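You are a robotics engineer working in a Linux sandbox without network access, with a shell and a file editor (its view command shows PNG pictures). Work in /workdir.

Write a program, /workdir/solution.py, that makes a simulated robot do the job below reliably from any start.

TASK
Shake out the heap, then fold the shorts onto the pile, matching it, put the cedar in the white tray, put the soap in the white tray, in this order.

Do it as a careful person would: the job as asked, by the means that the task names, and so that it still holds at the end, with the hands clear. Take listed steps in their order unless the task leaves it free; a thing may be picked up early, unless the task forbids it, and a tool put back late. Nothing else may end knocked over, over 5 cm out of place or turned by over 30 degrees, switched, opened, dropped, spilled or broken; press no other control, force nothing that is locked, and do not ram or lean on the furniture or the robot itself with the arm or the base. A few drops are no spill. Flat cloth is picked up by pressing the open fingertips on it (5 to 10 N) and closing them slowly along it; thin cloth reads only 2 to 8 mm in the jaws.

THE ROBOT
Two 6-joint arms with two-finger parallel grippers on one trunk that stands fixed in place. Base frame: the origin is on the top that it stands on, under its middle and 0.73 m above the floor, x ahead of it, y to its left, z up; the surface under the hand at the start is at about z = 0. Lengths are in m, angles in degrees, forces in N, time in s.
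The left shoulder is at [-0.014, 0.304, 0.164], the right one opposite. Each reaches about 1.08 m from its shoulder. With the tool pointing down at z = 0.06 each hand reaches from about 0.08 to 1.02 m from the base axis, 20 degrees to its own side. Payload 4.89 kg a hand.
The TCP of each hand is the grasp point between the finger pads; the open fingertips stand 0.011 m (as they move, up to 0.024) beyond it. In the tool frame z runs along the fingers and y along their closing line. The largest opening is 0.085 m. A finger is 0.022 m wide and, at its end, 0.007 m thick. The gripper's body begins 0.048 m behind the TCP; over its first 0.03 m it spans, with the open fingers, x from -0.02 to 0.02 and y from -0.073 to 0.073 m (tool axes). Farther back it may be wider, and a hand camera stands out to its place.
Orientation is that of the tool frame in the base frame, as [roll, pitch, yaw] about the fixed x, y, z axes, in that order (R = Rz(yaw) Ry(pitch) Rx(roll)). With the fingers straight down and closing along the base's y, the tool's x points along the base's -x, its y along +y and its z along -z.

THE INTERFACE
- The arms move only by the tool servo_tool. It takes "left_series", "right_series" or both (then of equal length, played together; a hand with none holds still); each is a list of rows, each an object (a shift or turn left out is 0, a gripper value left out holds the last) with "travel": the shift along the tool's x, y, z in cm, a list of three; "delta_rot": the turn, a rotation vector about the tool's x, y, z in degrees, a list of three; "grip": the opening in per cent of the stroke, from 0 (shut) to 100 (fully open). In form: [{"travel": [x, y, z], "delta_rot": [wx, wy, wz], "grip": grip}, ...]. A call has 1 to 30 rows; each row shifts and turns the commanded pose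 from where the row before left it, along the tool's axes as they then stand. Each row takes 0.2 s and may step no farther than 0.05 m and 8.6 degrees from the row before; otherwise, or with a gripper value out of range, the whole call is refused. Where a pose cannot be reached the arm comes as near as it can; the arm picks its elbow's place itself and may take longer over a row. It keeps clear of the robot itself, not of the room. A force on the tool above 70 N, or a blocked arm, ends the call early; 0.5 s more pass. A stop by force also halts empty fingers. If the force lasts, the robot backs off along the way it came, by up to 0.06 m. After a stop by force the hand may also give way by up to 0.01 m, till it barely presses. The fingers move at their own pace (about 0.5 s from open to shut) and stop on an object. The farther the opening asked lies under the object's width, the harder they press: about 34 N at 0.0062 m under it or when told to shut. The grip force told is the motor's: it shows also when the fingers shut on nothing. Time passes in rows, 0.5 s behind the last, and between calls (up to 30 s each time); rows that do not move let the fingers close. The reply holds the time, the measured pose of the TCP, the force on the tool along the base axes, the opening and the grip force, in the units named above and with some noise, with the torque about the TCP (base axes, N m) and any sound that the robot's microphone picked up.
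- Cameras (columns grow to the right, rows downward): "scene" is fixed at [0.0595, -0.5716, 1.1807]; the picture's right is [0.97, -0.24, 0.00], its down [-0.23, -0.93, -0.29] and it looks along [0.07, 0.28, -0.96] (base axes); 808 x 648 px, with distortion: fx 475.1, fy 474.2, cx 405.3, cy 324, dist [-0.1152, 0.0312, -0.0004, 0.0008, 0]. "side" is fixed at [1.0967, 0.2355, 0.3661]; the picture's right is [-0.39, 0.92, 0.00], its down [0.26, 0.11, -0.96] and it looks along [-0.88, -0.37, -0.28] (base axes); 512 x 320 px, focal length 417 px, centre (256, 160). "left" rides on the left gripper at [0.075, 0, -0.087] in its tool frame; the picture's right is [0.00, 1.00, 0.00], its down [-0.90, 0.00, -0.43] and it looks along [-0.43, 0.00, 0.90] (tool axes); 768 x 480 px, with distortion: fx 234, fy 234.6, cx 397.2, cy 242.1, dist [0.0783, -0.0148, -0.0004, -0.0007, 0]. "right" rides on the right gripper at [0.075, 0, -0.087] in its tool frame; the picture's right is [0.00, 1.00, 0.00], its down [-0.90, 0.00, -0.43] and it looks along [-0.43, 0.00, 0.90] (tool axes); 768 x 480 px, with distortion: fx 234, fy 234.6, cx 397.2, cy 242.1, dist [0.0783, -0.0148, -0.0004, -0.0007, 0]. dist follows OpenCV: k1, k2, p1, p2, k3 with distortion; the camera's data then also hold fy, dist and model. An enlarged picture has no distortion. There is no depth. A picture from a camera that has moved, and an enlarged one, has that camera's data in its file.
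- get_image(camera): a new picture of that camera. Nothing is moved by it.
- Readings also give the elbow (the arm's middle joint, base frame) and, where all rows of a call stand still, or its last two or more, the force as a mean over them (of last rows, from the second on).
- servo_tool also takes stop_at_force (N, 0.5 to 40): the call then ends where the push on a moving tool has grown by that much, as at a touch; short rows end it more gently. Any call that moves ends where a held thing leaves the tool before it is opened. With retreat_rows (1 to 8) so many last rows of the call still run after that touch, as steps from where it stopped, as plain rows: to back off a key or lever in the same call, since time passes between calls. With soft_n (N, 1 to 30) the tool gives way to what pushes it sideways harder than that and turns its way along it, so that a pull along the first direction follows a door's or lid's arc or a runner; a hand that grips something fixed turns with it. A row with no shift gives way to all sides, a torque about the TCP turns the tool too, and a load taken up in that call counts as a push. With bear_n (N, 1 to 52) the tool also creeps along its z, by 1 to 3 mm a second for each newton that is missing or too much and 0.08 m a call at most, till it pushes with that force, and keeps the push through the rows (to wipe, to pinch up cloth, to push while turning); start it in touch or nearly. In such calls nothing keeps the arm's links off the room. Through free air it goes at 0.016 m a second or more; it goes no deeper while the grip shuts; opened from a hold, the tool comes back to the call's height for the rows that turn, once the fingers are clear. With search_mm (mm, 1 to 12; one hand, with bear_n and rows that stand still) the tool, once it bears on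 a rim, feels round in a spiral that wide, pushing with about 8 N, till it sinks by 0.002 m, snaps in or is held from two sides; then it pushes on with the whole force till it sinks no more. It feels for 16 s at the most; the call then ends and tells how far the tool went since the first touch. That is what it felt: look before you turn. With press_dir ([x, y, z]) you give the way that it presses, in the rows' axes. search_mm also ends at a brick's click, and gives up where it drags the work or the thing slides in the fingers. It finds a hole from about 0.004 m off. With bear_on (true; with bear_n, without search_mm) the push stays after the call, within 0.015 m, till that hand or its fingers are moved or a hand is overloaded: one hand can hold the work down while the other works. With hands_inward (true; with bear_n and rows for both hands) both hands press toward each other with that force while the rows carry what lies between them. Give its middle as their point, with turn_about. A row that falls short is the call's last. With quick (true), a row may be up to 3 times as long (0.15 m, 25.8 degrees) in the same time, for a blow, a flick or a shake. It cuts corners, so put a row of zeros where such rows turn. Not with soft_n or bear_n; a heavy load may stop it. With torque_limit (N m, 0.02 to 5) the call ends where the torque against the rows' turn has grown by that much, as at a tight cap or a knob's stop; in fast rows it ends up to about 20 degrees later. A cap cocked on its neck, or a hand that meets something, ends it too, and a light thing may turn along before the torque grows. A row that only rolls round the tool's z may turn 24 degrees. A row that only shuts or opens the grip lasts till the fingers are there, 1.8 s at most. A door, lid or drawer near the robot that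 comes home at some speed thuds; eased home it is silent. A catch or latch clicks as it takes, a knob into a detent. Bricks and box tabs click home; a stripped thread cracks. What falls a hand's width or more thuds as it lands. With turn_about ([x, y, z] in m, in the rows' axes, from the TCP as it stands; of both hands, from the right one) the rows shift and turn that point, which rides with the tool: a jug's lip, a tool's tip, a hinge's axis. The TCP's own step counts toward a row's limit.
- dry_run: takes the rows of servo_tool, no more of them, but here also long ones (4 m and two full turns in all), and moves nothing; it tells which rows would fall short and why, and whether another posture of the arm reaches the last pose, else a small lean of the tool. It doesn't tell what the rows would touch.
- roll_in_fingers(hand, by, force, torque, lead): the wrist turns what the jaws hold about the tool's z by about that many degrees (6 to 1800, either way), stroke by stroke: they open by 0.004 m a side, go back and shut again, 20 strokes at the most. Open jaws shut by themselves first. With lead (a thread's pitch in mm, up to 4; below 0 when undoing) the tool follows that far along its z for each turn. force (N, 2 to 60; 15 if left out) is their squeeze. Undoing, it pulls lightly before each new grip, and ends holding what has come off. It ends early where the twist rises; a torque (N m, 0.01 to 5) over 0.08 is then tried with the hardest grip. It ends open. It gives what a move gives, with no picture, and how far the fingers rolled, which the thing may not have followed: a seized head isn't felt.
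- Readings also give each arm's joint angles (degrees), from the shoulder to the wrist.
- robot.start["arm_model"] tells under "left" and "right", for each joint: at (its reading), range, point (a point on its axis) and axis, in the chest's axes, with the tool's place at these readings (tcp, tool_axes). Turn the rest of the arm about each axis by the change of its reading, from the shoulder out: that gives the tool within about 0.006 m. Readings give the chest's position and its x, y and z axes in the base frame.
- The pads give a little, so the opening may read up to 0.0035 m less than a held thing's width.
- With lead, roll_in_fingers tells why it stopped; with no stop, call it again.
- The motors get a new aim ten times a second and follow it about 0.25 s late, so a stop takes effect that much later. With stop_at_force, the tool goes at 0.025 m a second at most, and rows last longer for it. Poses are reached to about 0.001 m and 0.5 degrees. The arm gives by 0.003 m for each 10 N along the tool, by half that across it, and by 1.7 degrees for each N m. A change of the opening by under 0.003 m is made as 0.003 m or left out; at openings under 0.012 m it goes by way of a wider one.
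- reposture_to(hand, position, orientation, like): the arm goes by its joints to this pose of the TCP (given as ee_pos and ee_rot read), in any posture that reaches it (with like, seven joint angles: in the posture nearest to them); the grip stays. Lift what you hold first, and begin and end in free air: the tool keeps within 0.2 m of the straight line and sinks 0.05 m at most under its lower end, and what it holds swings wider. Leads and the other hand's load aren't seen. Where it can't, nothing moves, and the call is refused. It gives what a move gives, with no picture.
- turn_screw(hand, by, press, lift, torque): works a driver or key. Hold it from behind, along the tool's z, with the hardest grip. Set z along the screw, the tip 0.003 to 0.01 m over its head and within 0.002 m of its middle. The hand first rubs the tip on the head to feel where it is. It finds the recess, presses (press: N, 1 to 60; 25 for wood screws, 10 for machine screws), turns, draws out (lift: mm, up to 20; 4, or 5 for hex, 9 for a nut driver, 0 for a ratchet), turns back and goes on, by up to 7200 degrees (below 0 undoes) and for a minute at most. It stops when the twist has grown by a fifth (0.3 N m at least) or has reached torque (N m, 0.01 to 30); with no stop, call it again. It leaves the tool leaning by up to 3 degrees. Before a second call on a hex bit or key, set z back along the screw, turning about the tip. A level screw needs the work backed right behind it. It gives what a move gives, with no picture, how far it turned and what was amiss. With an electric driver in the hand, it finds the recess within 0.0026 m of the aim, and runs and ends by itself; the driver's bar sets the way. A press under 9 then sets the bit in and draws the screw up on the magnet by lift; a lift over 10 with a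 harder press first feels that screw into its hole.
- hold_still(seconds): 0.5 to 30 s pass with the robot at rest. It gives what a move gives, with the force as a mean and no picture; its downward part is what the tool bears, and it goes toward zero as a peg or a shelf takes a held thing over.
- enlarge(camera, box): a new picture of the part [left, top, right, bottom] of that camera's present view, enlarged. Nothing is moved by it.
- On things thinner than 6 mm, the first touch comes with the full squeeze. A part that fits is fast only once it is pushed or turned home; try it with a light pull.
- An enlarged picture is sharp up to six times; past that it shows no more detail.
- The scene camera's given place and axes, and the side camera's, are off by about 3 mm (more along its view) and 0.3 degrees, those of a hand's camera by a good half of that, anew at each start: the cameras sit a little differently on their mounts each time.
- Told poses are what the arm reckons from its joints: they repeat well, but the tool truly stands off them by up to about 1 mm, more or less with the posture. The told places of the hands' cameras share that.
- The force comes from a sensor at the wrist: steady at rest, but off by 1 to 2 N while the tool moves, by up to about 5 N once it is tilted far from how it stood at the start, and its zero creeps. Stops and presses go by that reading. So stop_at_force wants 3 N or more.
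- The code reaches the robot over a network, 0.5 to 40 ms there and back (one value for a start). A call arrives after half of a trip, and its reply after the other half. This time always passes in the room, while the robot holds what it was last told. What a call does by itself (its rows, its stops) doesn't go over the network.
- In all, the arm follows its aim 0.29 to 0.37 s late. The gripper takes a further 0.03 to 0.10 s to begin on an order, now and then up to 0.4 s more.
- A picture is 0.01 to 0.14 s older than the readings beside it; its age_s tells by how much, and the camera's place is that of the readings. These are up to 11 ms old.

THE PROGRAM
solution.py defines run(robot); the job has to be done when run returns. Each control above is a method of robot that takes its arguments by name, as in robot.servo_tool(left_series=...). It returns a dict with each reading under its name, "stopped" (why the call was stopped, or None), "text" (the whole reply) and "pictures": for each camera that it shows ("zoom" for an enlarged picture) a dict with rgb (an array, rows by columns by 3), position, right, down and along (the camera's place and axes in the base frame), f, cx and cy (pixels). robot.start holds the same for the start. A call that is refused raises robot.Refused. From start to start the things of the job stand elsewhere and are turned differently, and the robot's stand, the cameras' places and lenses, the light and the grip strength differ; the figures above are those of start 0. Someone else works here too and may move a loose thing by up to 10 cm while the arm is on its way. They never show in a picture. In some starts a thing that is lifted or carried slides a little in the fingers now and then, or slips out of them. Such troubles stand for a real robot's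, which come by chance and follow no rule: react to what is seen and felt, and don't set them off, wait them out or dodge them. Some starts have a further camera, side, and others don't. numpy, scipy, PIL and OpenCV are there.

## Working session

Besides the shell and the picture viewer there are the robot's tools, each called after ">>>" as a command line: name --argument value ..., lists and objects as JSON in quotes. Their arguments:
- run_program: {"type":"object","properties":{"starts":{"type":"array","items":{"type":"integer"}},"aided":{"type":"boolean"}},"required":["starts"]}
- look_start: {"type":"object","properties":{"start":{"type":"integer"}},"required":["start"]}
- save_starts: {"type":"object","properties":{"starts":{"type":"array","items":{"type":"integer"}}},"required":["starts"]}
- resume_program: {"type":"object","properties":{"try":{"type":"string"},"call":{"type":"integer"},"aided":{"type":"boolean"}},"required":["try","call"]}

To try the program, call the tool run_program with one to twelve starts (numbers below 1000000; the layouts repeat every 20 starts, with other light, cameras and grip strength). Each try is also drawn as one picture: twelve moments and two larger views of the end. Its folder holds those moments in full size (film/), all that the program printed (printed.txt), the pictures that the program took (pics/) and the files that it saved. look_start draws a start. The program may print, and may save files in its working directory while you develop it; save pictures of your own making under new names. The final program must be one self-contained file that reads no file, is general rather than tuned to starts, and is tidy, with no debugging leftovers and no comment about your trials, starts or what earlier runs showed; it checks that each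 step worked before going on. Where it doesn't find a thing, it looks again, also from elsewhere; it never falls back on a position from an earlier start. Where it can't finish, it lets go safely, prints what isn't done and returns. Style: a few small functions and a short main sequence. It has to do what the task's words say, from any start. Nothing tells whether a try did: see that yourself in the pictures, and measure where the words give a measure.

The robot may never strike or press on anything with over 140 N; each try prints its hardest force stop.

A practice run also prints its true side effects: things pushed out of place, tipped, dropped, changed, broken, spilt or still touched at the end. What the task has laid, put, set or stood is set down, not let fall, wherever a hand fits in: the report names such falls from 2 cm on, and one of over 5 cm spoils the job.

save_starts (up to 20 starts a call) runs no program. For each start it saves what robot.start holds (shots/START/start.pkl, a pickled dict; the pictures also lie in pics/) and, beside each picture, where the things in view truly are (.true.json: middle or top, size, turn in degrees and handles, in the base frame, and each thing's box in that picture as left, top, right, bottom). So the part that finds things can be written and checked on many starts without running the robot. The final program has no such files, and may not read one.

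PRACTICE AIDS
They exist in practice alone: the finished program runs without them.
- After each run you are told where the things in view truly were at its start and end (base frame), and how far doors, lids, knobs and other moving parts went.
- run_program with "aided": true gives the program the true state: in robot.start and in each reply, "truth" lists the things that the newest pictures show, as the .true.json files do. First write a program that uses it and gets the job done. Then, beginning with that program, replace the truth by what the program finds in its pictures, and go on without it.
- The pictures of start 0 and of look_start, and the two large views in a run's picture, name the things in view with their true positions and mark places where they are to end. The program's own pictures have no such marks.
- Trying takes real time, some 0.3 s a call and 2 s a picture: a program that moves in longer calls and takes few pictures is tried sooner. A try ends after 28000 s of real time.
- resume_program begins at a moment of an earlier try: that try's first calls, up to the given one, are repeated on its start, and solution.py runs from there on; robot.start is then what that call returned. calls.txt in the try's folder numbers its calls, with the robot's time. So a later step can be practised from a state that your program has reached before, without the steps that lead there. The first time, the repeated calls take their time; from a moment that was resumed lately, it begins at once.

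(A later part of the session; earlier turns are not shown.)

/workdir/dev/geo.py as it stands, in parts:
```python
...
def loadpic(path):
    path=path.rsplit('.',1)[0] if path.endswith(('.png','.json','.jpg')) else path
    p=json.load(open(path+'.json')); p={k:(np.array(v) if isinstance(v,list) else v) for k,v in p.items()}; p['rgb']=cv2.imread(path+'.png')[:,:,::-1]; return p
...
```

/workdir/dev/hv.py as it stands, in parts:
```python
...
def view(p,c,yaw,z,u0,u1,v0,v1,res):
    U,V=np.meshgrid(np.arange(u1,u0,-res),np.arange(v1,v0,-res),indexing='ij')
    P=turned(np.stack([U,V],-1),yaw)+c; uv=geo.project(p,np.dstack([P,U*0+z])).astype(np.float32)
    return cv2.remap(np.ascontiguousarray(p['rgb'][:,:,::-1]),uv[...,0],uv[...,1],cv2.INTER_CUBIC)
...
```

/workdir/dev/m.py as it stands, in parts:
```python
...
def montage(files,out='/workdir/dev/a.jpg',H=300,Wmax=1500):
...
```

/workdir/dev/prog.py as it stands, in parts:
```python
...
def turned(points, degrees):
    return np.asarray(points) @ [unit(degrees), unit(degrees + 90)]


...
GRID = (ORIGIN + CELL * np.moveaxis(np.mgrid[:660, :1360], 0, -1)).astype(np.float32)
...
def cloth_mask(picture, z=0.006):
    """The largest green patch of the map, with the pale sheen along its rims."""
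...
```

>>> run_program --starts '[508,802,805,808,810,813,816,817,818,819,801,806]'

```text
start 508: the program ran to its end; ended at 243 s after 111 calls; force stops 0; side effects: none; picture: runs/037_start508/film.png
truly, at the start (base frame, m): green shorts middle [0.299, -0.319, 0.033], its own corners (two of the hem, then the upper outer ends) [[0.253, -0.309, 0.001], [0.262, -0.438, 0.001], [0.367, -0.437, 0.006], [0.392, -0.289, 0.002]], the middle of its top edge [0.319, -0.395, 0.001], 18% lying open; cedar middle [0.467, -0.05, 0.02], turned 93.0 degrees; cedar dish top [0.479, 0.164, 0.012], turned 87.0 degrees; soap middle [0.471, 0.03, 0.018], turned 78.0 degrees; folded orange shorts middle [0.265, 0.085, 0.032], turned 88.0 degrees; folded orange shorts middle [0.285, 0.084, 0.016], turned 85.0 degrees; linen board middle [0.317, 0.078, 0.004], turned 87.0 degrees; white tray middle [0.479, 0.164, 0.017], turned 87.0 degrees
truly, at the end (base frame, m): green shorts middle [0.272, 0.061, 0.05], its own corners (two of the hem, then the upper outer ends) [[0.187, 0.209, 0.044], [0.217, 0.242, 0.055], [0.129, 0.114, 0.06], [0.14, 0.087, 0.046]], the middle of its top edge [0.13, -0.07, 0.063], 31% lying open; cedar middle [0.486, 0.192, 0.024], turned 87.0 degrees; cedar dish top [0.479, 0.164, 0.012], turned 87.0 degrees; soap middle [0.475, 0.141, 0.022], turned 87.0 degrees; white tray middle [0.479, 0.164, 0.017], turned 87.0 degrees; linen board middle [0.317, 0.078, 0.004], turned 87.0 degrees; folded orange shorts middle [0.265, 0.085, 0.032], turned 88.0 degrees; folded orange shorts middle [0.285, 0.084, 0.016], turned 85.0 degrees
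Off the pile by (m): edges 0.012, size 0.014, outline 0.029, corner 0.014.

start 802: the program ran to its end; ended at 277 s after 120 calls; force stops 0; side effects: none; picture: runs/037_start802/film.png
truly, at the start (base frame, m): green shorts middle [0.311, -0.361, 0.033], its own corners (two of the hem, then the upper outer ends) [[0.357, -0.371, 0.001], [0.348, -0.242, 0.001], [0.243, -0.243, 0.006], [0.218, -0.391, 0.002]], the middle of its top edge [0.291, -0.285, 0.001], 18% lying open; cedar middle [0.488, 0.013, 0.02], turned 101.0 degrees; cedar dish top [0.468, 0.227, 0.012], turned 95.0 degrees; soap middle [0.48, 0.093, 0.018], turned 86.0 degrees; folded orange shorts middle [0.268, 0.117, 0.032], turned 97.0 degrees; folded orange shorts middle [0.286, 0.117, 0.016], turned 94.0 degrees; linen board middle [0.32, 0.118, 0.004], turned 95.0 degrees; white tray middle [0.468, 0.227, 0.017], turned 95.0 degrees
truly, at the end (base frame, m): green shorts middle [0.282, 0.106, 0.051], its own corners (two of the hem, then the upper outer ends) [[0.154, 0.238, 0.027], [0.216, 0.249, 0.049], [0.153, 0.139, 0.078], [0.168, 0.145, 0.048]], the middle of its top edge [0.156, -0.029, 0.055], 31% lying open; cedar middle [0.466, 0.253, 0.024], turned 96.0 degrees; cedar dish top [0.468, 0.227, 0.012], turned 95.0 degrees; soap middle [0.468, 0.201, 0.022], turned 96.0 degrees; white tray middle [0.468, 0.227, 0.017], turned 95.0 degrees; linen board middle [0.32, 0.118, 0.004], turned 95.0 degrees; folded orange shorts middle [0.268, 0.117, 0.032], turned 97.0 degrees; folded orange shorts middle [0.286, 0.117, 0.016], turned 94.0 degrees
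Off the pile by (m): edges 0.008, size 0.006, outline 0.038, corner 0.011.

start 805: the program ran to its end; ended at 681 s after 267 calls; force stops 0; side effects: none; picture: runs/037_start805/film.png
truly, at the start (base frame, m): green shorts middle [0.311, -0.311, 0.033], its own corners (two of the hem, then the upper outer ends) [[0.357, -0.321, 0.001], [0.348, -0.192, 0.001], [0.243, -0.193, 0.006], [0.218, -0.341, 0.002]], the middle of its top edge [0.291, -0.235, 0.001], 18% lying open; cedar middle [0.491, 0.022, 0.02], turned 102.0 degrees; cedar dish top [0.469, 0.236, 0.012], turned 96.0 degrees; soap middle [0.483, 0.102, 0.018], turned 87.0 degrees; white tray middle [0.469, 0.236, 0.017], turned 96.0 degrees; linen board middle [0.323, 0.126, 0.004], turned 96.0 degrees; folded orange shorts middle [0.271, 0.124, 0.032], turned 97.0 degrees
truly, at the end (base frame, m): green shorts middle [0.286, 0.119, 0.05], its own corners (two of the hem, then the upper outer ends) [[0.18, 0.267, 0.041], [0.216, 0.278, 0.047], [0.145, 0.159, 0.058], [0.189, 0.147, 0.051]], the middle of its top edge [0.151, 0.002, 0.057], 31% lying open; cedar middle [0.469, 0.265, 0.024], turned 96.0 degrees; cedar dish top [0.469, 0.236, 0.012], turned 96.0 degrees; soap middle [0.47, 0.214, 0.022], turned 96.0 degrees; white tray middle [0.469, 0.236, 0.017], turned 96.0 degrees; linen board middle [0.323, 0.126, 0.004], turned 96.0 degrees; folded orange shorts middle [0.271, 0.124, 0.032], turned 97.0 degrees; folded orange shorts middle [0.289, 0.124, 0.016], turned 95.0 degrees
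Off the pile by (m): edges 0.009, size 0.004, outline 0.036, corner 0.008.

start 808: the program ran to its end; ended at 236 s after 109 calls; force stops 0; side effects: none; picture: runs/037_start808/film.png
truly, at the start (base frame, m): green shorts middle [0.299, -0.319, 0.033], its own corners (two of the hem, then the upper outer ends) [[0.253, -0.309, 0.001], [0.262, -0.438, 0.001], [0.367, -0.437, 0.006], [0.392, -0.289, 0.002]], the middle of its top edge [0.319, -0.395, 0.001], 18% lying open; cedar middle [0.467, -0.05, 0.02], turned 93.0 degrees; cedar dish top [0.479, 0.164, 0.012], turned 87.0 degrees; soap middle [0.471, 0.03, 0.018], turned 78.0 degrees; white tray middle [0.479, 0.164, 0.017], turned 87.0 degrees; linen board middle [0.317, 0.078, 0.004], turned 87.0 degrees; folded orange shorts middle [0.265, 0.085, 0.032], turned 88.0 degrees; folded orange shorts middle [0.285, 0.084, 0.016], turned 85.0 degrees
truly, at the end (base frame, m): green shorts middle [0.276, 0.072, 0.05], its own corners (two of the hem, then the upper outer ends) [[0.189, 0.22, 0.056], [0.245, 0.236, 0.042], [0.155, 0.119, 0.077], [0.149, 0.136, 0.048]], the middle of its top edge [0.117, -0.044, 0.042], 30% lying open; cedar middle [0.482, 0.188, 0.024], turned 89.0 degrees; cedar dish top [0.479, 0.162, 0.012], turned 87.0 degrees; soap middle [0.48, 0.136, 0.022], turned 87.0 degrees; white tray middle [0.479, 0.162, 0.017], turned 87.0 degrees; linen board middle [0.317, 0.078, 0.004], turned 87.0 degrees; folded orange shorts middle [0.265, 0.085, 0.032], turned 88.0 degrees; folded orange shorts middle [0.285, 0.084, 0.016], turned 85.0 degrees
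Off the pile by (m): edges 0.008, size 0.013, outline 0.024, corner 0.010.

start 810: the program ran to its end; ended at 649 s after 275 calls; force stops 0; side effects: none; picture: runs/037_start810/film.png
truly, at the start (base frame, m): green shorts middle [0.311, -0.311, 0.033], its own corners (two of the hem, then the upper outer ends) [[0.357, -0.321, 0.001], [0.348, -0.192, 0.001], [0.243, -0.193, 0.006], [0.218, -0.341, 0.002]], the middle of its top edge [0.291, -0.235, 0.001], 18% lying open; cedar middle [0.466, 0.025, 0.02], turned 92.0 degrees; cedar dish top [0.48, 0.24, 0.012], turned 86.0 degrees; soap middle [0.471, 0.105, 0.018], turned 77.0 degrees; folded orange shorts middle [0.266, 0.163, 0.032], turned 87.0 degrees; folded orange shorts middle [0.286, 0.16, 0.016], turned 85.0 degrees; linen board middle [0.317, 0.156, 0.004], turned 86.0 degrees
truly, at the end (base frame, m): green shorts middle [0.289, 0.162, 0.052], its own corners (two of the hem, then the upper outer ends) [[0.213, 0.326, 0.049], [0.254, 0.315, 0.04], [0.155, 0.215, 0.066], [0.162, 0.231, 0.044]], the middle of its top edge [0.126, 0.072, 0.044], 30% lying open; cedar middle [0.483, 0.27, 0.024], turned 177.0 degrees; cedar dish top [0.481, 0.24, 0.012], turned 86.0 degrees; soap middle [0.479, 0.217, 0.022], turned 86.0 degrees; white tray middle [0.481, 0.24, 0.017], turned 86.0 degrees; linen board middle [0.317, 0.155, 0.004], turned 86.0 degrees; folded orange shorts middle [0.266, 0.162, 0.032], turned 87.0 degrees; folded orange shorts middle [0.286, 0.16, 0.016], turned 85.0 degrees
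Off the pile by (m): edges 0.016, size 0.020, outline 0.040, corner 0.014.
Off the pile by (m): edges 0.014, size 0.009, outline 0.036, corner 0.012.
Trying again (the fingers did not get round the cedar).
Trying again (the fingers did not get round the cedar).

start 813: the program ran to its end; ended at 304 s after 133 calls; force stops 0; side effects: none; picture: runs/037_start813/film.png
truly, at the start (base frame, m): green shorts middle [0.299, -0.269, 0.033], its own corners (two of the hem, then the upper outer ends) [[0.253, -0.259, 0.001], [0.262, -0.388, 0.001], [0.367, -0.387, 0.006], [0.392, -0.239, 0.002]], the middle of its top edge [0.319, -0.345, 0.001], 18% lying open; cedar middle [0.466, 0.002, 0.02], turned 93.0 degrees; cedar dish top [0.477, 0.217, 0.012], turned 87.0 degrees; soap middle [0.47, 0.082, 0.018], turned 78.0 degrees; folded orange shorts middle [0.264, 0.137, 0.032], turned 88.0 degrees; folded orange shorts middle [0.284, 0.136, 0.016], turned 86.0 degrees; linen board middle [0.316, 0.13, 0.004], turned 87.0 degrees; white tray middle [0.477, 0.217, 0.017], turned 87.0 degrees
truly, at the end (base frame, m): green shorts middle [0.273, 0.12, 0.05], its own corners (two of the hem, then the upper outer ends) [[0.194, 0.261, 0.05], [0.224, 0.269, 0.051], [0.139, 0.179, 0.072], [0.144, 0.166, 0.043]], the middle of its top edge [0.113, 0.005, 0.049], 31% lying open; cedar middle [0.479, 0.242, 0.024], turned 89.0 degrees; cedar dish top [0.477, 0.215, 0.012], turned 87.0 degrees; soap middle [0.474, 0.19, 0.022], turned 87.0 degrees; white tray middle [0.477, 0.215, 0.017], turned 87.0 degrees; linen board middle [0.316, 0.13, 0.004], turned 87.0 degrees; folded orange shorts middle [0.264, 0.137, 0.032], turned 88.0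 degrees; folded orange shorts middle [0.284, 0.136, 0.016], turned 86.0 degrees
Off the pile by (m): edges 0.010, size 0.011, outline 0.019, corner 0.001.

start 816: the program ran to its end; ended at 962 s after 335 calls; force stops 0; side effects: none; picture: runs/037_start816/film.png
truly, at the start (base frame, m): green shorts middle [0.299, -0.269, 0.033], its own corners (two of the hem, then the upper outer ends) [[0.253, -0.259, 0.001], [0.262, -0.388, 0.001], [0.367, -0.387, 0.006], [0.392, -0.239, 0.002]], the middle of its top edge [0.319, -0.345, 0.001], 18% lying open; cedar middle [0.462, -0.012, 0.02], turned 91.0 degrees; cedar dish top [0.481, 0.202, 0.012], turned 85.0 degrees; soap middle [0.469, 0.068, 0.018], turned 76.0 degrees; white tray middle [0.481, 0.202, 0.017], turned 85.0 degrees; linen board middle [0.316, 0.122, 0.004], turned 85.0 degrees; folded orange shorts middle [0.264, 0.13, 0.032], turned 86.0 degrees; folded orange shorts middle [0.285, 0.126, 0.016], turned 84.0 degrees
truly, at the end (base frame, m): green shorts middle [0.399, -0.466, 0.023], its own corners (two of the hem, then the upper outer ends) [[0.384, -0.37, 0.001], [0.403, -0.386, 0.001], [0.432, -0.656, 0.01], [0.409, -0.694, 0.006]], the middle of its top edge [0.493, -0.576, 0.026], 24% lying open; cedar middle [0.462, -0.012, 0.02], turned 91.0 degrees; cedar dish top [0.481, 0.202, 0.012], turned 85.0 degrees; soap middle [0.469, 0.068, 0.018], turned 76.0 degrees; white tray middle [0.481, 0.202, 0.017], turned 85.0 degrees; linen board middle [0.316, 0.122, 0.004], turned 85.0 degrees; folded orange shorts middle [0.264, 0.13, 0.032], turned 86.0 degrees; folded orange shorts middle [0.285, 0.126, 0.016], turned 84.0 degrees
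Stopped by the practice time limit. Nothing is done.

start 817: the program ran to its end; ended at 265 s after 120 calls; force stops 0; side effects: none; picture: runs/037_start817/film.png
truly, at the start (base frame, m): green shorts middle [0.299, -0.269, 0.033], its own corners (two of the hem, then the upper outer ends) [[0.253, -0.259, 0.001], [0.262, -0.388, 0.001], [0.367, -0.387, 0.006], [0.392, -0.239, 0.002]], the middle of its top edge [0.319, -0.345, 0.001], 18% lying open; cedar middle [0.457, -0.007, 0.02], turned 87.0 degrees; cedar dish top [0.49, 0.205, 0.012], turned 81.0 degrees; soap middle [0.47, 0.072, 0.018], turned 72.0 degrees; folded orange shorts middle [0.27, 0.147, 0.032], turned 82.0 degrees; folded orange shorts middle [0.287, 0.138, 0.016], turned 80.0 degrees; linen board middle [0.321, 0.135, 0.004], turned 81.0 degrees; white tray middle [0.49, 0.205, 0.017], turned 81.0 degrees
truly, at the end (base frame, m): green shorts middle [0.284, 0.126, 0.05], its own corners (two of the hem, then the upper outer ends) [[0.217, 0.284, 0.054], [0.248, 0.3, 0.055], [0.148, 0.189, 0.06], [0.172, 0.178, 0.041]], the middle of its top edge [0.122, 0.023, 0.062], 31% lying open; cedar middle [0.5, 0.23, 0.024], turned 81.0 degrees; cedar dish top [0.491, 0.204, 0.012], turned 81.0 degrees; soap middle [0.486, 0.18, 0.022], turned 81.0 degrees; white tray middle [0.491, 0.204, 0.017], turned 81.0 degrees; linen board middle [0.321, 0.135, 0.004], turned 81.0 degrees; folded orange shorts middle [0.27, 0.147, 0.032], turned 82.0 degrees; folded orange shorts middle [0.287, 0.138, 0.016], turned 80.0 degrees
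Off the pile by (m): edges 0.004, size 0.003, outline 0.027, corner 0.013.

start 818: the program ran to its end; ended at 1044 s after 411 calls; force stops 0; side effects: none; picture: runs/037_start818/film.png
truly, at the start (base frame, m): green shorts middle [0.311, -0.311, 0.033], its own corners (two of the hem, then the upper outer ends) [[0.357, -0.321, 0.001], [0.348, -0.192, 0.001], [0.243, -0.193, 0.006], [0.218, -0.341, 0.002]], the middle of its top edge [0.291, -0.235, 0.001], 18% lying open; cedar middle [0.463, 0.009, 0.02], turned 88.0 degrees; cedar dish top [0.493, 0.222, 0.012], turned 82.0 degrees; soap middle [0.474, 0.088, 0.018], turned 73.0 degrees; white tray middle [0.493, 0.222, 0.017], turned 82.0 degrees; linen board middle [0.324, 0.15, 0.004], turned 82.0 degrees; folded orange shorts middle [0.273, 0.161, 0.032], turned 83.0 degrees; folded orange shorts middle [0.291, 0.153, 0.016], turned 81.0 degrees
truly, at the end (base frame, m): green shorts middle [0.28, 0.141, 0.05], its own corners (two of the hem, then the upper outer ends) [[0.212, 0.315, 0.042], [0.244, 0.309, 0.043], [0.156, 0.21, 0.072], [0.158, 0.186, 0.049]], the middle of its top edge [0.129, 0.057, 0.049], 31% lying open; cedar middle [0.499, 0.247, 0.024], turned 83.0 degrees; cedar dish top [0.493, 0.219, 0.012], turned 82.0 degrees; soap middle [0.488, 0.195, 0.022], turned 82.0 degrees; white tray middle [0.493, 0.219, 0.017], turned 82.0 degrees; linen board middle [0.324, 0.15, 0.004], turned 82.0 degrees; folded orange shorts middle [0.273, 0.161, 0.032], turned 83.0 degrees; folded orange shorts middle [0.291, 0.152, 0.016], turned 81.0 degrees
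Off the pile by (m): edges 0.021, size 0.013, outline 0.029, corner 0.028.
Off the pile by (m): edges 0.009, size 0.018, outline 0.039, corner 0.018.
Off the pile by (m): edges 0.005, size 0.006, outline 0.031, corner 0.004.

start 819: the program ran to its end; ended at 472 s after 186 calls; force stops 0; side effects: none; picture: runs/037_start819/film.png
truly, at the start (base frame, m): green shorts middle [0.299, -0.319, 0.033], its own corners (two of the hem, then the upper outer ends) [[0.253, -0.309, 0.001], [0.262, -0.438, 0.001], [0.367, -0.437, 0.006], [0.392, -0.289, 0.002]], the middle of its top edge [0.319, -0.395, 0.001], 18% lying open; cedar middle [0.489, 0.047, 0.02], turned 104.0 degrees; cedar dish top [0.459, 0.26, 0.012], turned 98.0 degrees; soap middle [0.478, 0.126, 0.018], turned 89.0 degrees; folded orange shorts middle [0.265, 0.14, 0.032], turned 99.0 degrees
truly, at the end (base frame, m): green shorts middle [0.272, 0.13, 0.051], its own corners (two of the hem, then the upper outer ends) [[0.21, 0.272, 0.041], [0.181, 0.298, 0.032], [0.122, 0.154, 0.045], [0.154, 0.159, 0.063]], the middle of its top edge [0.138, -0.009, 0.05], 30% lying open; cedar middle [0.454, 0.288, 0.024], turned 99.0 degrees; cedar dish top [0.459, 0.26, 0.012], turned 98.0 degrees; soap middle [0.461, 0.238, 0.022], turned 98.0 degrees; white tray middle [0.459, 0.26, 0.017], turned 98.0 degrees; linen board middle [0.317, 0.144, 0.004], turned 98.0 degrees; folded orange shorts middle [0.265, 0.14, 0.032], turned 99.0 degrees; folded orange shorts middle [0.282, 0.139, 0.016], turned 97.0 degrees
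Off the pile by (m): edges 0.007, size 0.007, outline 0.031, corner 0.002.

start 801: the program ran to its end; ended at 958 s after 332 calls; force stops 0; side effects: shorts is still touched; picture: runs/037_start801/film.png
truly, at the start (base frame, m): green shorts middle [0.299, -0.319, 0.033], its own corners (two of the hem, then the upper outer ends) [[0.253, -0.309, 0.001], [0.262, -0.438, 0.001], [0.367, -0.437, 0.006], [0.392, -0.289, 0.002]], the middle of its top edge [0.319, -0.395, 0.001], 18% lying open; cedar middle [0.458, -0.009, 0.02], turned 89.0 degrees; cedar dish top [0.486, 0.204, 0.012], turned 83.0 degrees; soap middle [0.469, 0.07, 0.018], turned 74.0 degrees; linen board middle [0.318, 0.13, 0.004], turned 83.0 degrees; folded orange shorts middle [0.267, 0.141, 0.032], turned 84.0 degrees; folded orange shorts middle [0.286, 0.133, 0.016], turned 81.0 degrees; white tray middle [0.486, 0.204, 0.017], turned 83.0 degrees
truly, at the end (base frame, m): green shorts middle [0.365, -0.41, 0.004], its own corners (two of the hem, then the upper outer ends) [[0.575, -0.709, 0.001], [0.593, -0.132, -0.013], [0.162, -0.221, 0.021], [0.163, -0.568, 0.027]], the middle of its top edge [0.15, -0.403, 0.025], 88% lying open; cedar middle [0.458, -0.009, 0.02], turned 89.0 degrees; cedar dish top [0.486, 0.204, 0.012], turned 83.0 degrees; soap middle [0.469, 0.07, 0.018], turned 74.0 degrees; folded orange shorts middle [0.267, 0.141, 0.032], turned 84.0 degrees; folded orange shorts middle [0.286, 0.133, 0.016], turned 81.0 degrees; linen board middle [0.318, 0.13, 0.004], turned 83.0 degrees; white tray middle [0.486, 0.204, 0.017], turned 83.0 degrees
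Stopped by the practice time limit. Nothing is done.

start 806: the program ran to its end; ended at 237 s after 109 calls; force stops 0; side effects: none; picture: runs/037_start806/film.png
truly, at the start (base frame, m): green shorts middle [0.299, -0.269, 0.033], its own corners (two of the hem, then the upper outer ends) [[0.253, -0.259, 0.001], [0.262, -0.388, 0.001], [0.367, -0.387, 0.006], [0.392, -0.239, 0.002]], the middle of its top edge [0.319, -0.345, 0.001], 18% lying open; cedar middle [0.486, 0.066, 0.02], turned 101.0 degrees; cedar dish top [0.467, 0.281, 0.012], turned 95.0 degrees; soap middle [0.479, 0.146, 0.018], turned 86.0 degrees; folded orange shorts middle [0.267, 0.171, 0.032], turned 96.0 degrees; folded orange shorts middle [0.285, 0.171, 0.016], turned 94.0 degrees; linen board middle [0.319, 0.172, 0.004], turned 95.0 degrees
truly, at the end (base frame, m): green shorts middle [0.283, 0.162, 0.05], its own corners (two of the hem, then the upper outer ends) [[0.194, 0.278, 0.045], [0.213, 0.329, 0.048], [0.141, 0.216, 0.057], [0.179, 0.189, 0.043]], the middle of its top edge [0.146, 0.029, 0.055], 31% lying open; cedar middle [0.467, 0.309, 0.024], turned 97.0 degrees; cedar dish top [0.467, 0.281, 0.012], turned 95.0 degrees; soap middle [0.467, 0.257, 0.022], turned 95.0 degrees; white tray middle [0.467, 0.281, 0.017], turned 95.0 degrees; linen board middle [0.319, 0.172, 0.004], turned 95.0 degrees; folded orange shorts middle [0.267, 0.171, 0.032], turned 96.0 degrees; folded orange shorts middle [0.285, 0.171, 0.016], turned 94.0 degrees
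Off the pile by (m): edges 0.011, size 0.004, outline 0.038, corner 0.010.
```

```bash
cd /workdir; cp dev/prog.py solution.py; diff solution.py runs/037_start508/solution.py
```

```text
605a606,624
> 
> 
> # Temporary: a practice try has to end before the deadline.
> import time
> 
> _advance, _run, _began = advance, run, time.time()
> 
> 
> def advance(arms, *arguments):
>     if time.time() - _began > 7000 or arms.now["clock"] > 1600:
>         raise TimeoutError
>     return _advance(arms, *arguments)
> 
> 
> def run(robot):
>     try:
>         _run(robot)
>     except TimeoutError:
>         print("Stopped by the practice time limit. Nothing is done.")
```

```bash
cd /workdir && cmp solution.py dev/prog.py && python -c "import ast;ast.parse(open('solution.py').read());print('ok')"; tail -25 solution.py; cat dev/fin6.py; head -c 1500 dev/pset.py; ls -d runs/037* tries/037* 2>/dev/null; ls
```

```text
ok
        (spot, yaw), (tray, tray_yaw) = find(arms, name, "tray")
        if all(abs(turned(spot - tray, -tray_yaw)) < [0.02, 0.045]):
            return
        try:
            pick(arms, name, spot, yaw, -90 if attempt % 3 == 2 else 0)
            over = raised(arms.pose("left"), 0.048)
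            arms.carry(left=[over, (*tray + turned((0, 0.024 * side), tray_yaw), over[2], tray_yaw, 0, 0)])
            arms.touch_down("left", 0.06)
        except Trouble as trouble:
            print(f"Trying again ({trouble}).")
        arms.let_go(["left"], min(100, (arms.width("left") + 0.008) / 0.00085))
    raise Trouble("it would not stay in the tray")


def run(robot):
    arms = Arms(robot)
    steps = [("shaking out the shorts and folding them onto the pile", fold_shorts),
             ("putting the cedar in the tray", lambda arms: put_in_tray(arms, "cedar", 1)),
             ("putting the soap in the tray", lambda arms: put_in_tray(arms, "soap", -1))]
    for number, (_, step) in enumerate(steps):
        try:
            step(arms)
        except Trouble as trouble:
            print(f"Stopped ({trouble}). Not done:", "; ".join(name for name, _ in steps[number:]))
            return
"""final fold of each run against the pile's true pose"""
import sys,glob,os,numpy as np,cv2,geo,m,prog,fin
from prog import *
T={501:(.267,.141,84,[[0.188,0.268],[0.242,0.308],[0.151,0.191],[0.175,0.183],[0.117,0.02]]),
503:(.268,.113,87,[[0.178,0.255],[0.23,0.278],[0.143,0.138],[0.159,0.152],[0.123,-0.012]]),
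504:(.269,.085,97,[[0.176,0.229],[0.207,0.215],[0.146,0.102],[0.13,0.069],[0.15,-0.078]]),
506:(.267,.171,96,[[0.18,0.298],[0.197,0.322],[0.155,0.205],[0.165,0.179],[0.152,0.033]]),
507:(.271,.113,99,[[0.173,0.237],[0.214,0.264],[0.149,0.127],[0.172,0.123],[0.148,-0.038]]),
511:(.267,.151,87,[[0.204,0.294],[0.248,0.3],[0.152,0.212],[0.131,0.184],[0.124,0.044]]),
512:(.275,.159,98,[[0.236,0.299],[0.175,0.255],[0.174,0.161],[0.153,0.171],[0.161,-0.002]]),
514:(.269,.138,86,[[0.238,0.286],[0.2,0.28],[0.184,0.189],[0.162,0.181],[0.14,0.016]]),
515:(.263,.165,97,[[0.183,0.297],[0.209,0.301],[0.145,0.178],[0.121,0.162],[0.132,0.004]]),
500:(.264,.082,95,[[0.185,0.214],[0.219,0.231],[0.146,0.11],[0.164,0.078],[0.149,-0.068]]),
509:(.269,.187,85,[[0.227,0.344],[0.246,0.34],[0.148,0.247],[0.186,0.211],[0.12,0.074]])}
ims=[]
for s,(x,y,a,pts) in T.items():
    c0=np.array([x,y]); yaw=a-90
    for f in sorted(glob.glob(f'/workdir/runs/034_start{s}/pics/*_left.png'),key=lambda f:int(os.path.basename(f).split('_')[0]))[::-1]:
        p=geo.loadpic(f)
        if p['position'][2]>0.38 and p['position'][1]>0 and p['position'][0]<0.36: break
    c=cloth_mask(p,0.055); e=np.percentile(turned(GRID[c>0]-c0,-yaw),[0.05,99.95],axis=0)
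    L=turned(np.array(pts)-c0,-yaw)
    print(s,'u',e[:,0].round(3),'v',e[:,1].round(3),'size err',(e[1]-e[0]-[.278,.317]).round(3),'edge err',abs(e-[[-.139,-.1585],[.139,.1585]]).max().round(3),'out',(abs(e)-[.139,.1585]).max().round(3),'true pts out',(abs(L)-[.139,.1585]).max().round(3),'neck',L[4].round(3))
    im,px=fin.view(p,c0,yaw,0.055); cv2.putText(im,str(s),(4,18),0,0.7,(0,255,255),2)
    for q in L[:4]: cv2.circle(im,px(*q),3,(255,0,0),-1)
    cv2.circle(im,px(*L[4]),3,(255,0,255),-1); ims.append(im)
m.montage(ims,H=360,Wmax=1550)
"""pile pictures with the true pose of the pile"""
import glob,os,json,pickle,re,numpy as np,geo
from prog import *
TRUE={0:(.264,.082,95),1:(.267,.141,84),2:(.268,.117,97),3:(.267,.113,87),4:(.268,.085,97),5:(.271,.124,97),6:(.267,.171,96),7:(.271,.113,99),8:(.265,.085,88),9:(.269,.187,85),
10:(.266,.163,87),11:(.267,.151,87),12:(.275,.159,98),13:(.264,.137,88),14:(.269,.138,86),15:(.263,.165,97),16:(.264,.13,86),17:(.27,.147,82),18:(.273,.161,83),19:(.265,.14,99)}
def items(pat='0[23]*',per=2):
    out=[]
    for d in sorted(glob.glob('/workdir/runs/'+pat+'_start*')):
        s=int(d.split('start')[1]); n=0
        for f in sorted(glob.glob(d+'/pics/*_left.png'),key=lambda f:int(os.path.basename(f).split('_')[0])):
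            if os.path.basename(f).startswith('000'): continue
            p=geo.loadpic(f)
            if not(p['position'][2]>0.38 and p['position'][1]>0 and p['position'][0]<0.36 and p['position'][2]<0.46): continue
            x,y,a=TRUE[s%20]; r,g,b=as_map(p,0.04)[tuple(cells(np.array([x,y])+np.mgrid[-.1:.1:.02,-.1:.1:.02].reshape(2,-1).T).T)].T
            if (g>r).mean()>0.02: continue
            out.append((f,np.array([x,y]),a-90)); n+=1
            if n>=per: break
    return out
if __name__=='__main__':
    I=items(); pickle.dump(I,open('pset.pkl','wb')); print(len(I),len({f.split('/')[3] for f,_,_ in I}))
runs/037_start508
runs/037_start801
runs/037_start802
runs/037_start805
runs/037_start806
runs/037_start808
runs/037_start810
runs/037_start813
runs/037_start816
runs/037_start817
runs/037_start818
runs/037_start819
dev
pics
runs
shots
solution.py
start0
```

```bash
cd /workdir/dev && cat > fin7.py <<'E'
import glob,os,numpy as np,cv2,geo,m,prog,fin,pset
from prog import *
ims=[]
for s in [508,802,805,808,810,813,817,818,819,806]:
    x,y,a=pset.TRUE[s%20]; c0=np.array([x,y]); yaw=a-90
    for f in sorted(glob.glob(f'/workdir/runs/037_start{s}/pics/*_left.png'),key=lambda f:int(os.path.basename(f).split('_')[0]))[::-1]:
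        p=geo.loadpic(f)
        if p['position'][2]>0.38 and p['position'][1]>0 and p['position'][0]<0.36: break
    c=cloth_mask(p,0.055); e=np.percentile(turned(GRID[c>0]-c0,-yaw),[0.05,99.95],axis=0)
    print(s,'size err',(e[1]-e[0]-[.278,.317]).round(3),'edge err',abs(e-[[-.139,-.1585],[.139,.1585]]).max().round(3),'out',(abs(e)-[.139,.1585]).max().round(3))
    im,px=fin.view(p,c0,yaw,0.055); cv2.putText(im,str(s),(4,18),0,0.7,(0,255,255),2); ims.append(im)
m.montage(ims,H=360,Wmax=1550)
E
timeout 120 python fin7.py
```

```text
508 size err [-0.     0.008] edge err 0.009 out 0.009
802 size err [-0.011 -0.009] edge err 0.014 out 0.003
805 size err [-0.001 -0.005] edge err 0.013 out 0.008
808 size err [-0.    -0.019] edge err 0.014 out 0.004
810 size err [ 0.003 -0.015] edge err 0.019 out 0.008
813 size err [-0.    -0.017] edge err 0.015 out 0.003
817 size err [-0.007 -0.007] edge err 0.011 out 0.004
818 size err [-0.006  0.   ] edge err 0.006 out 0.006
819 size err [ 0.002 -0.005] edge err 0.011 out 0.007
806 size err [-0.007 -0.005] edge err 0.013 out 0.008
```

View /workdir/dev/a.jpg

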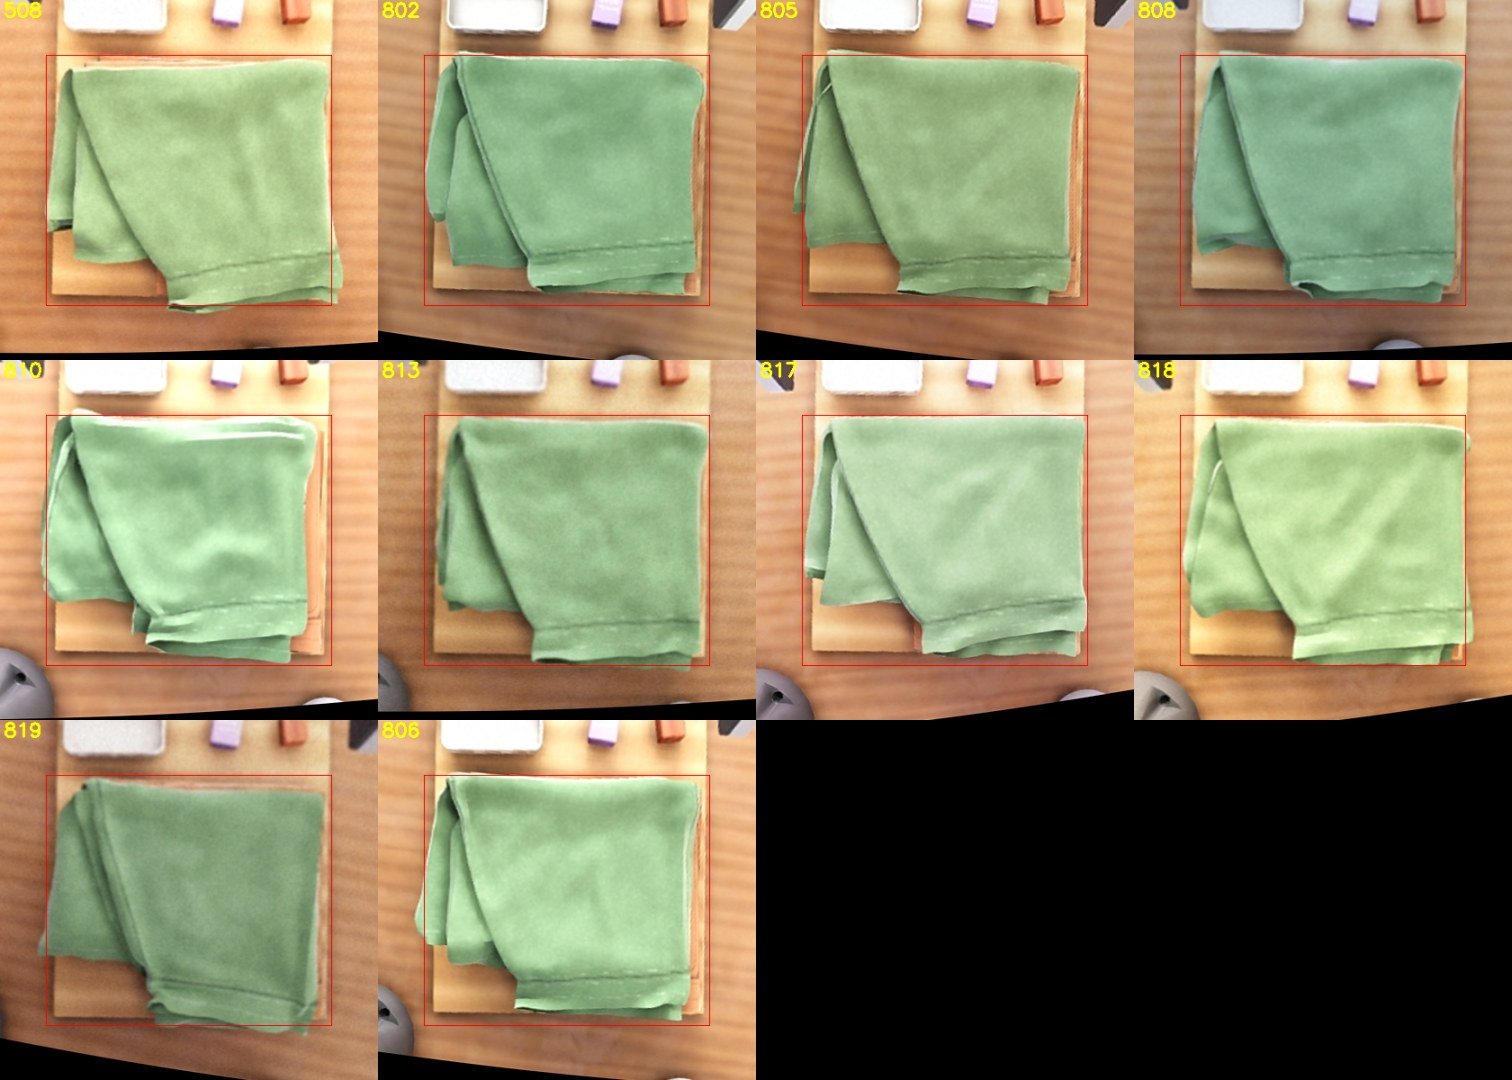

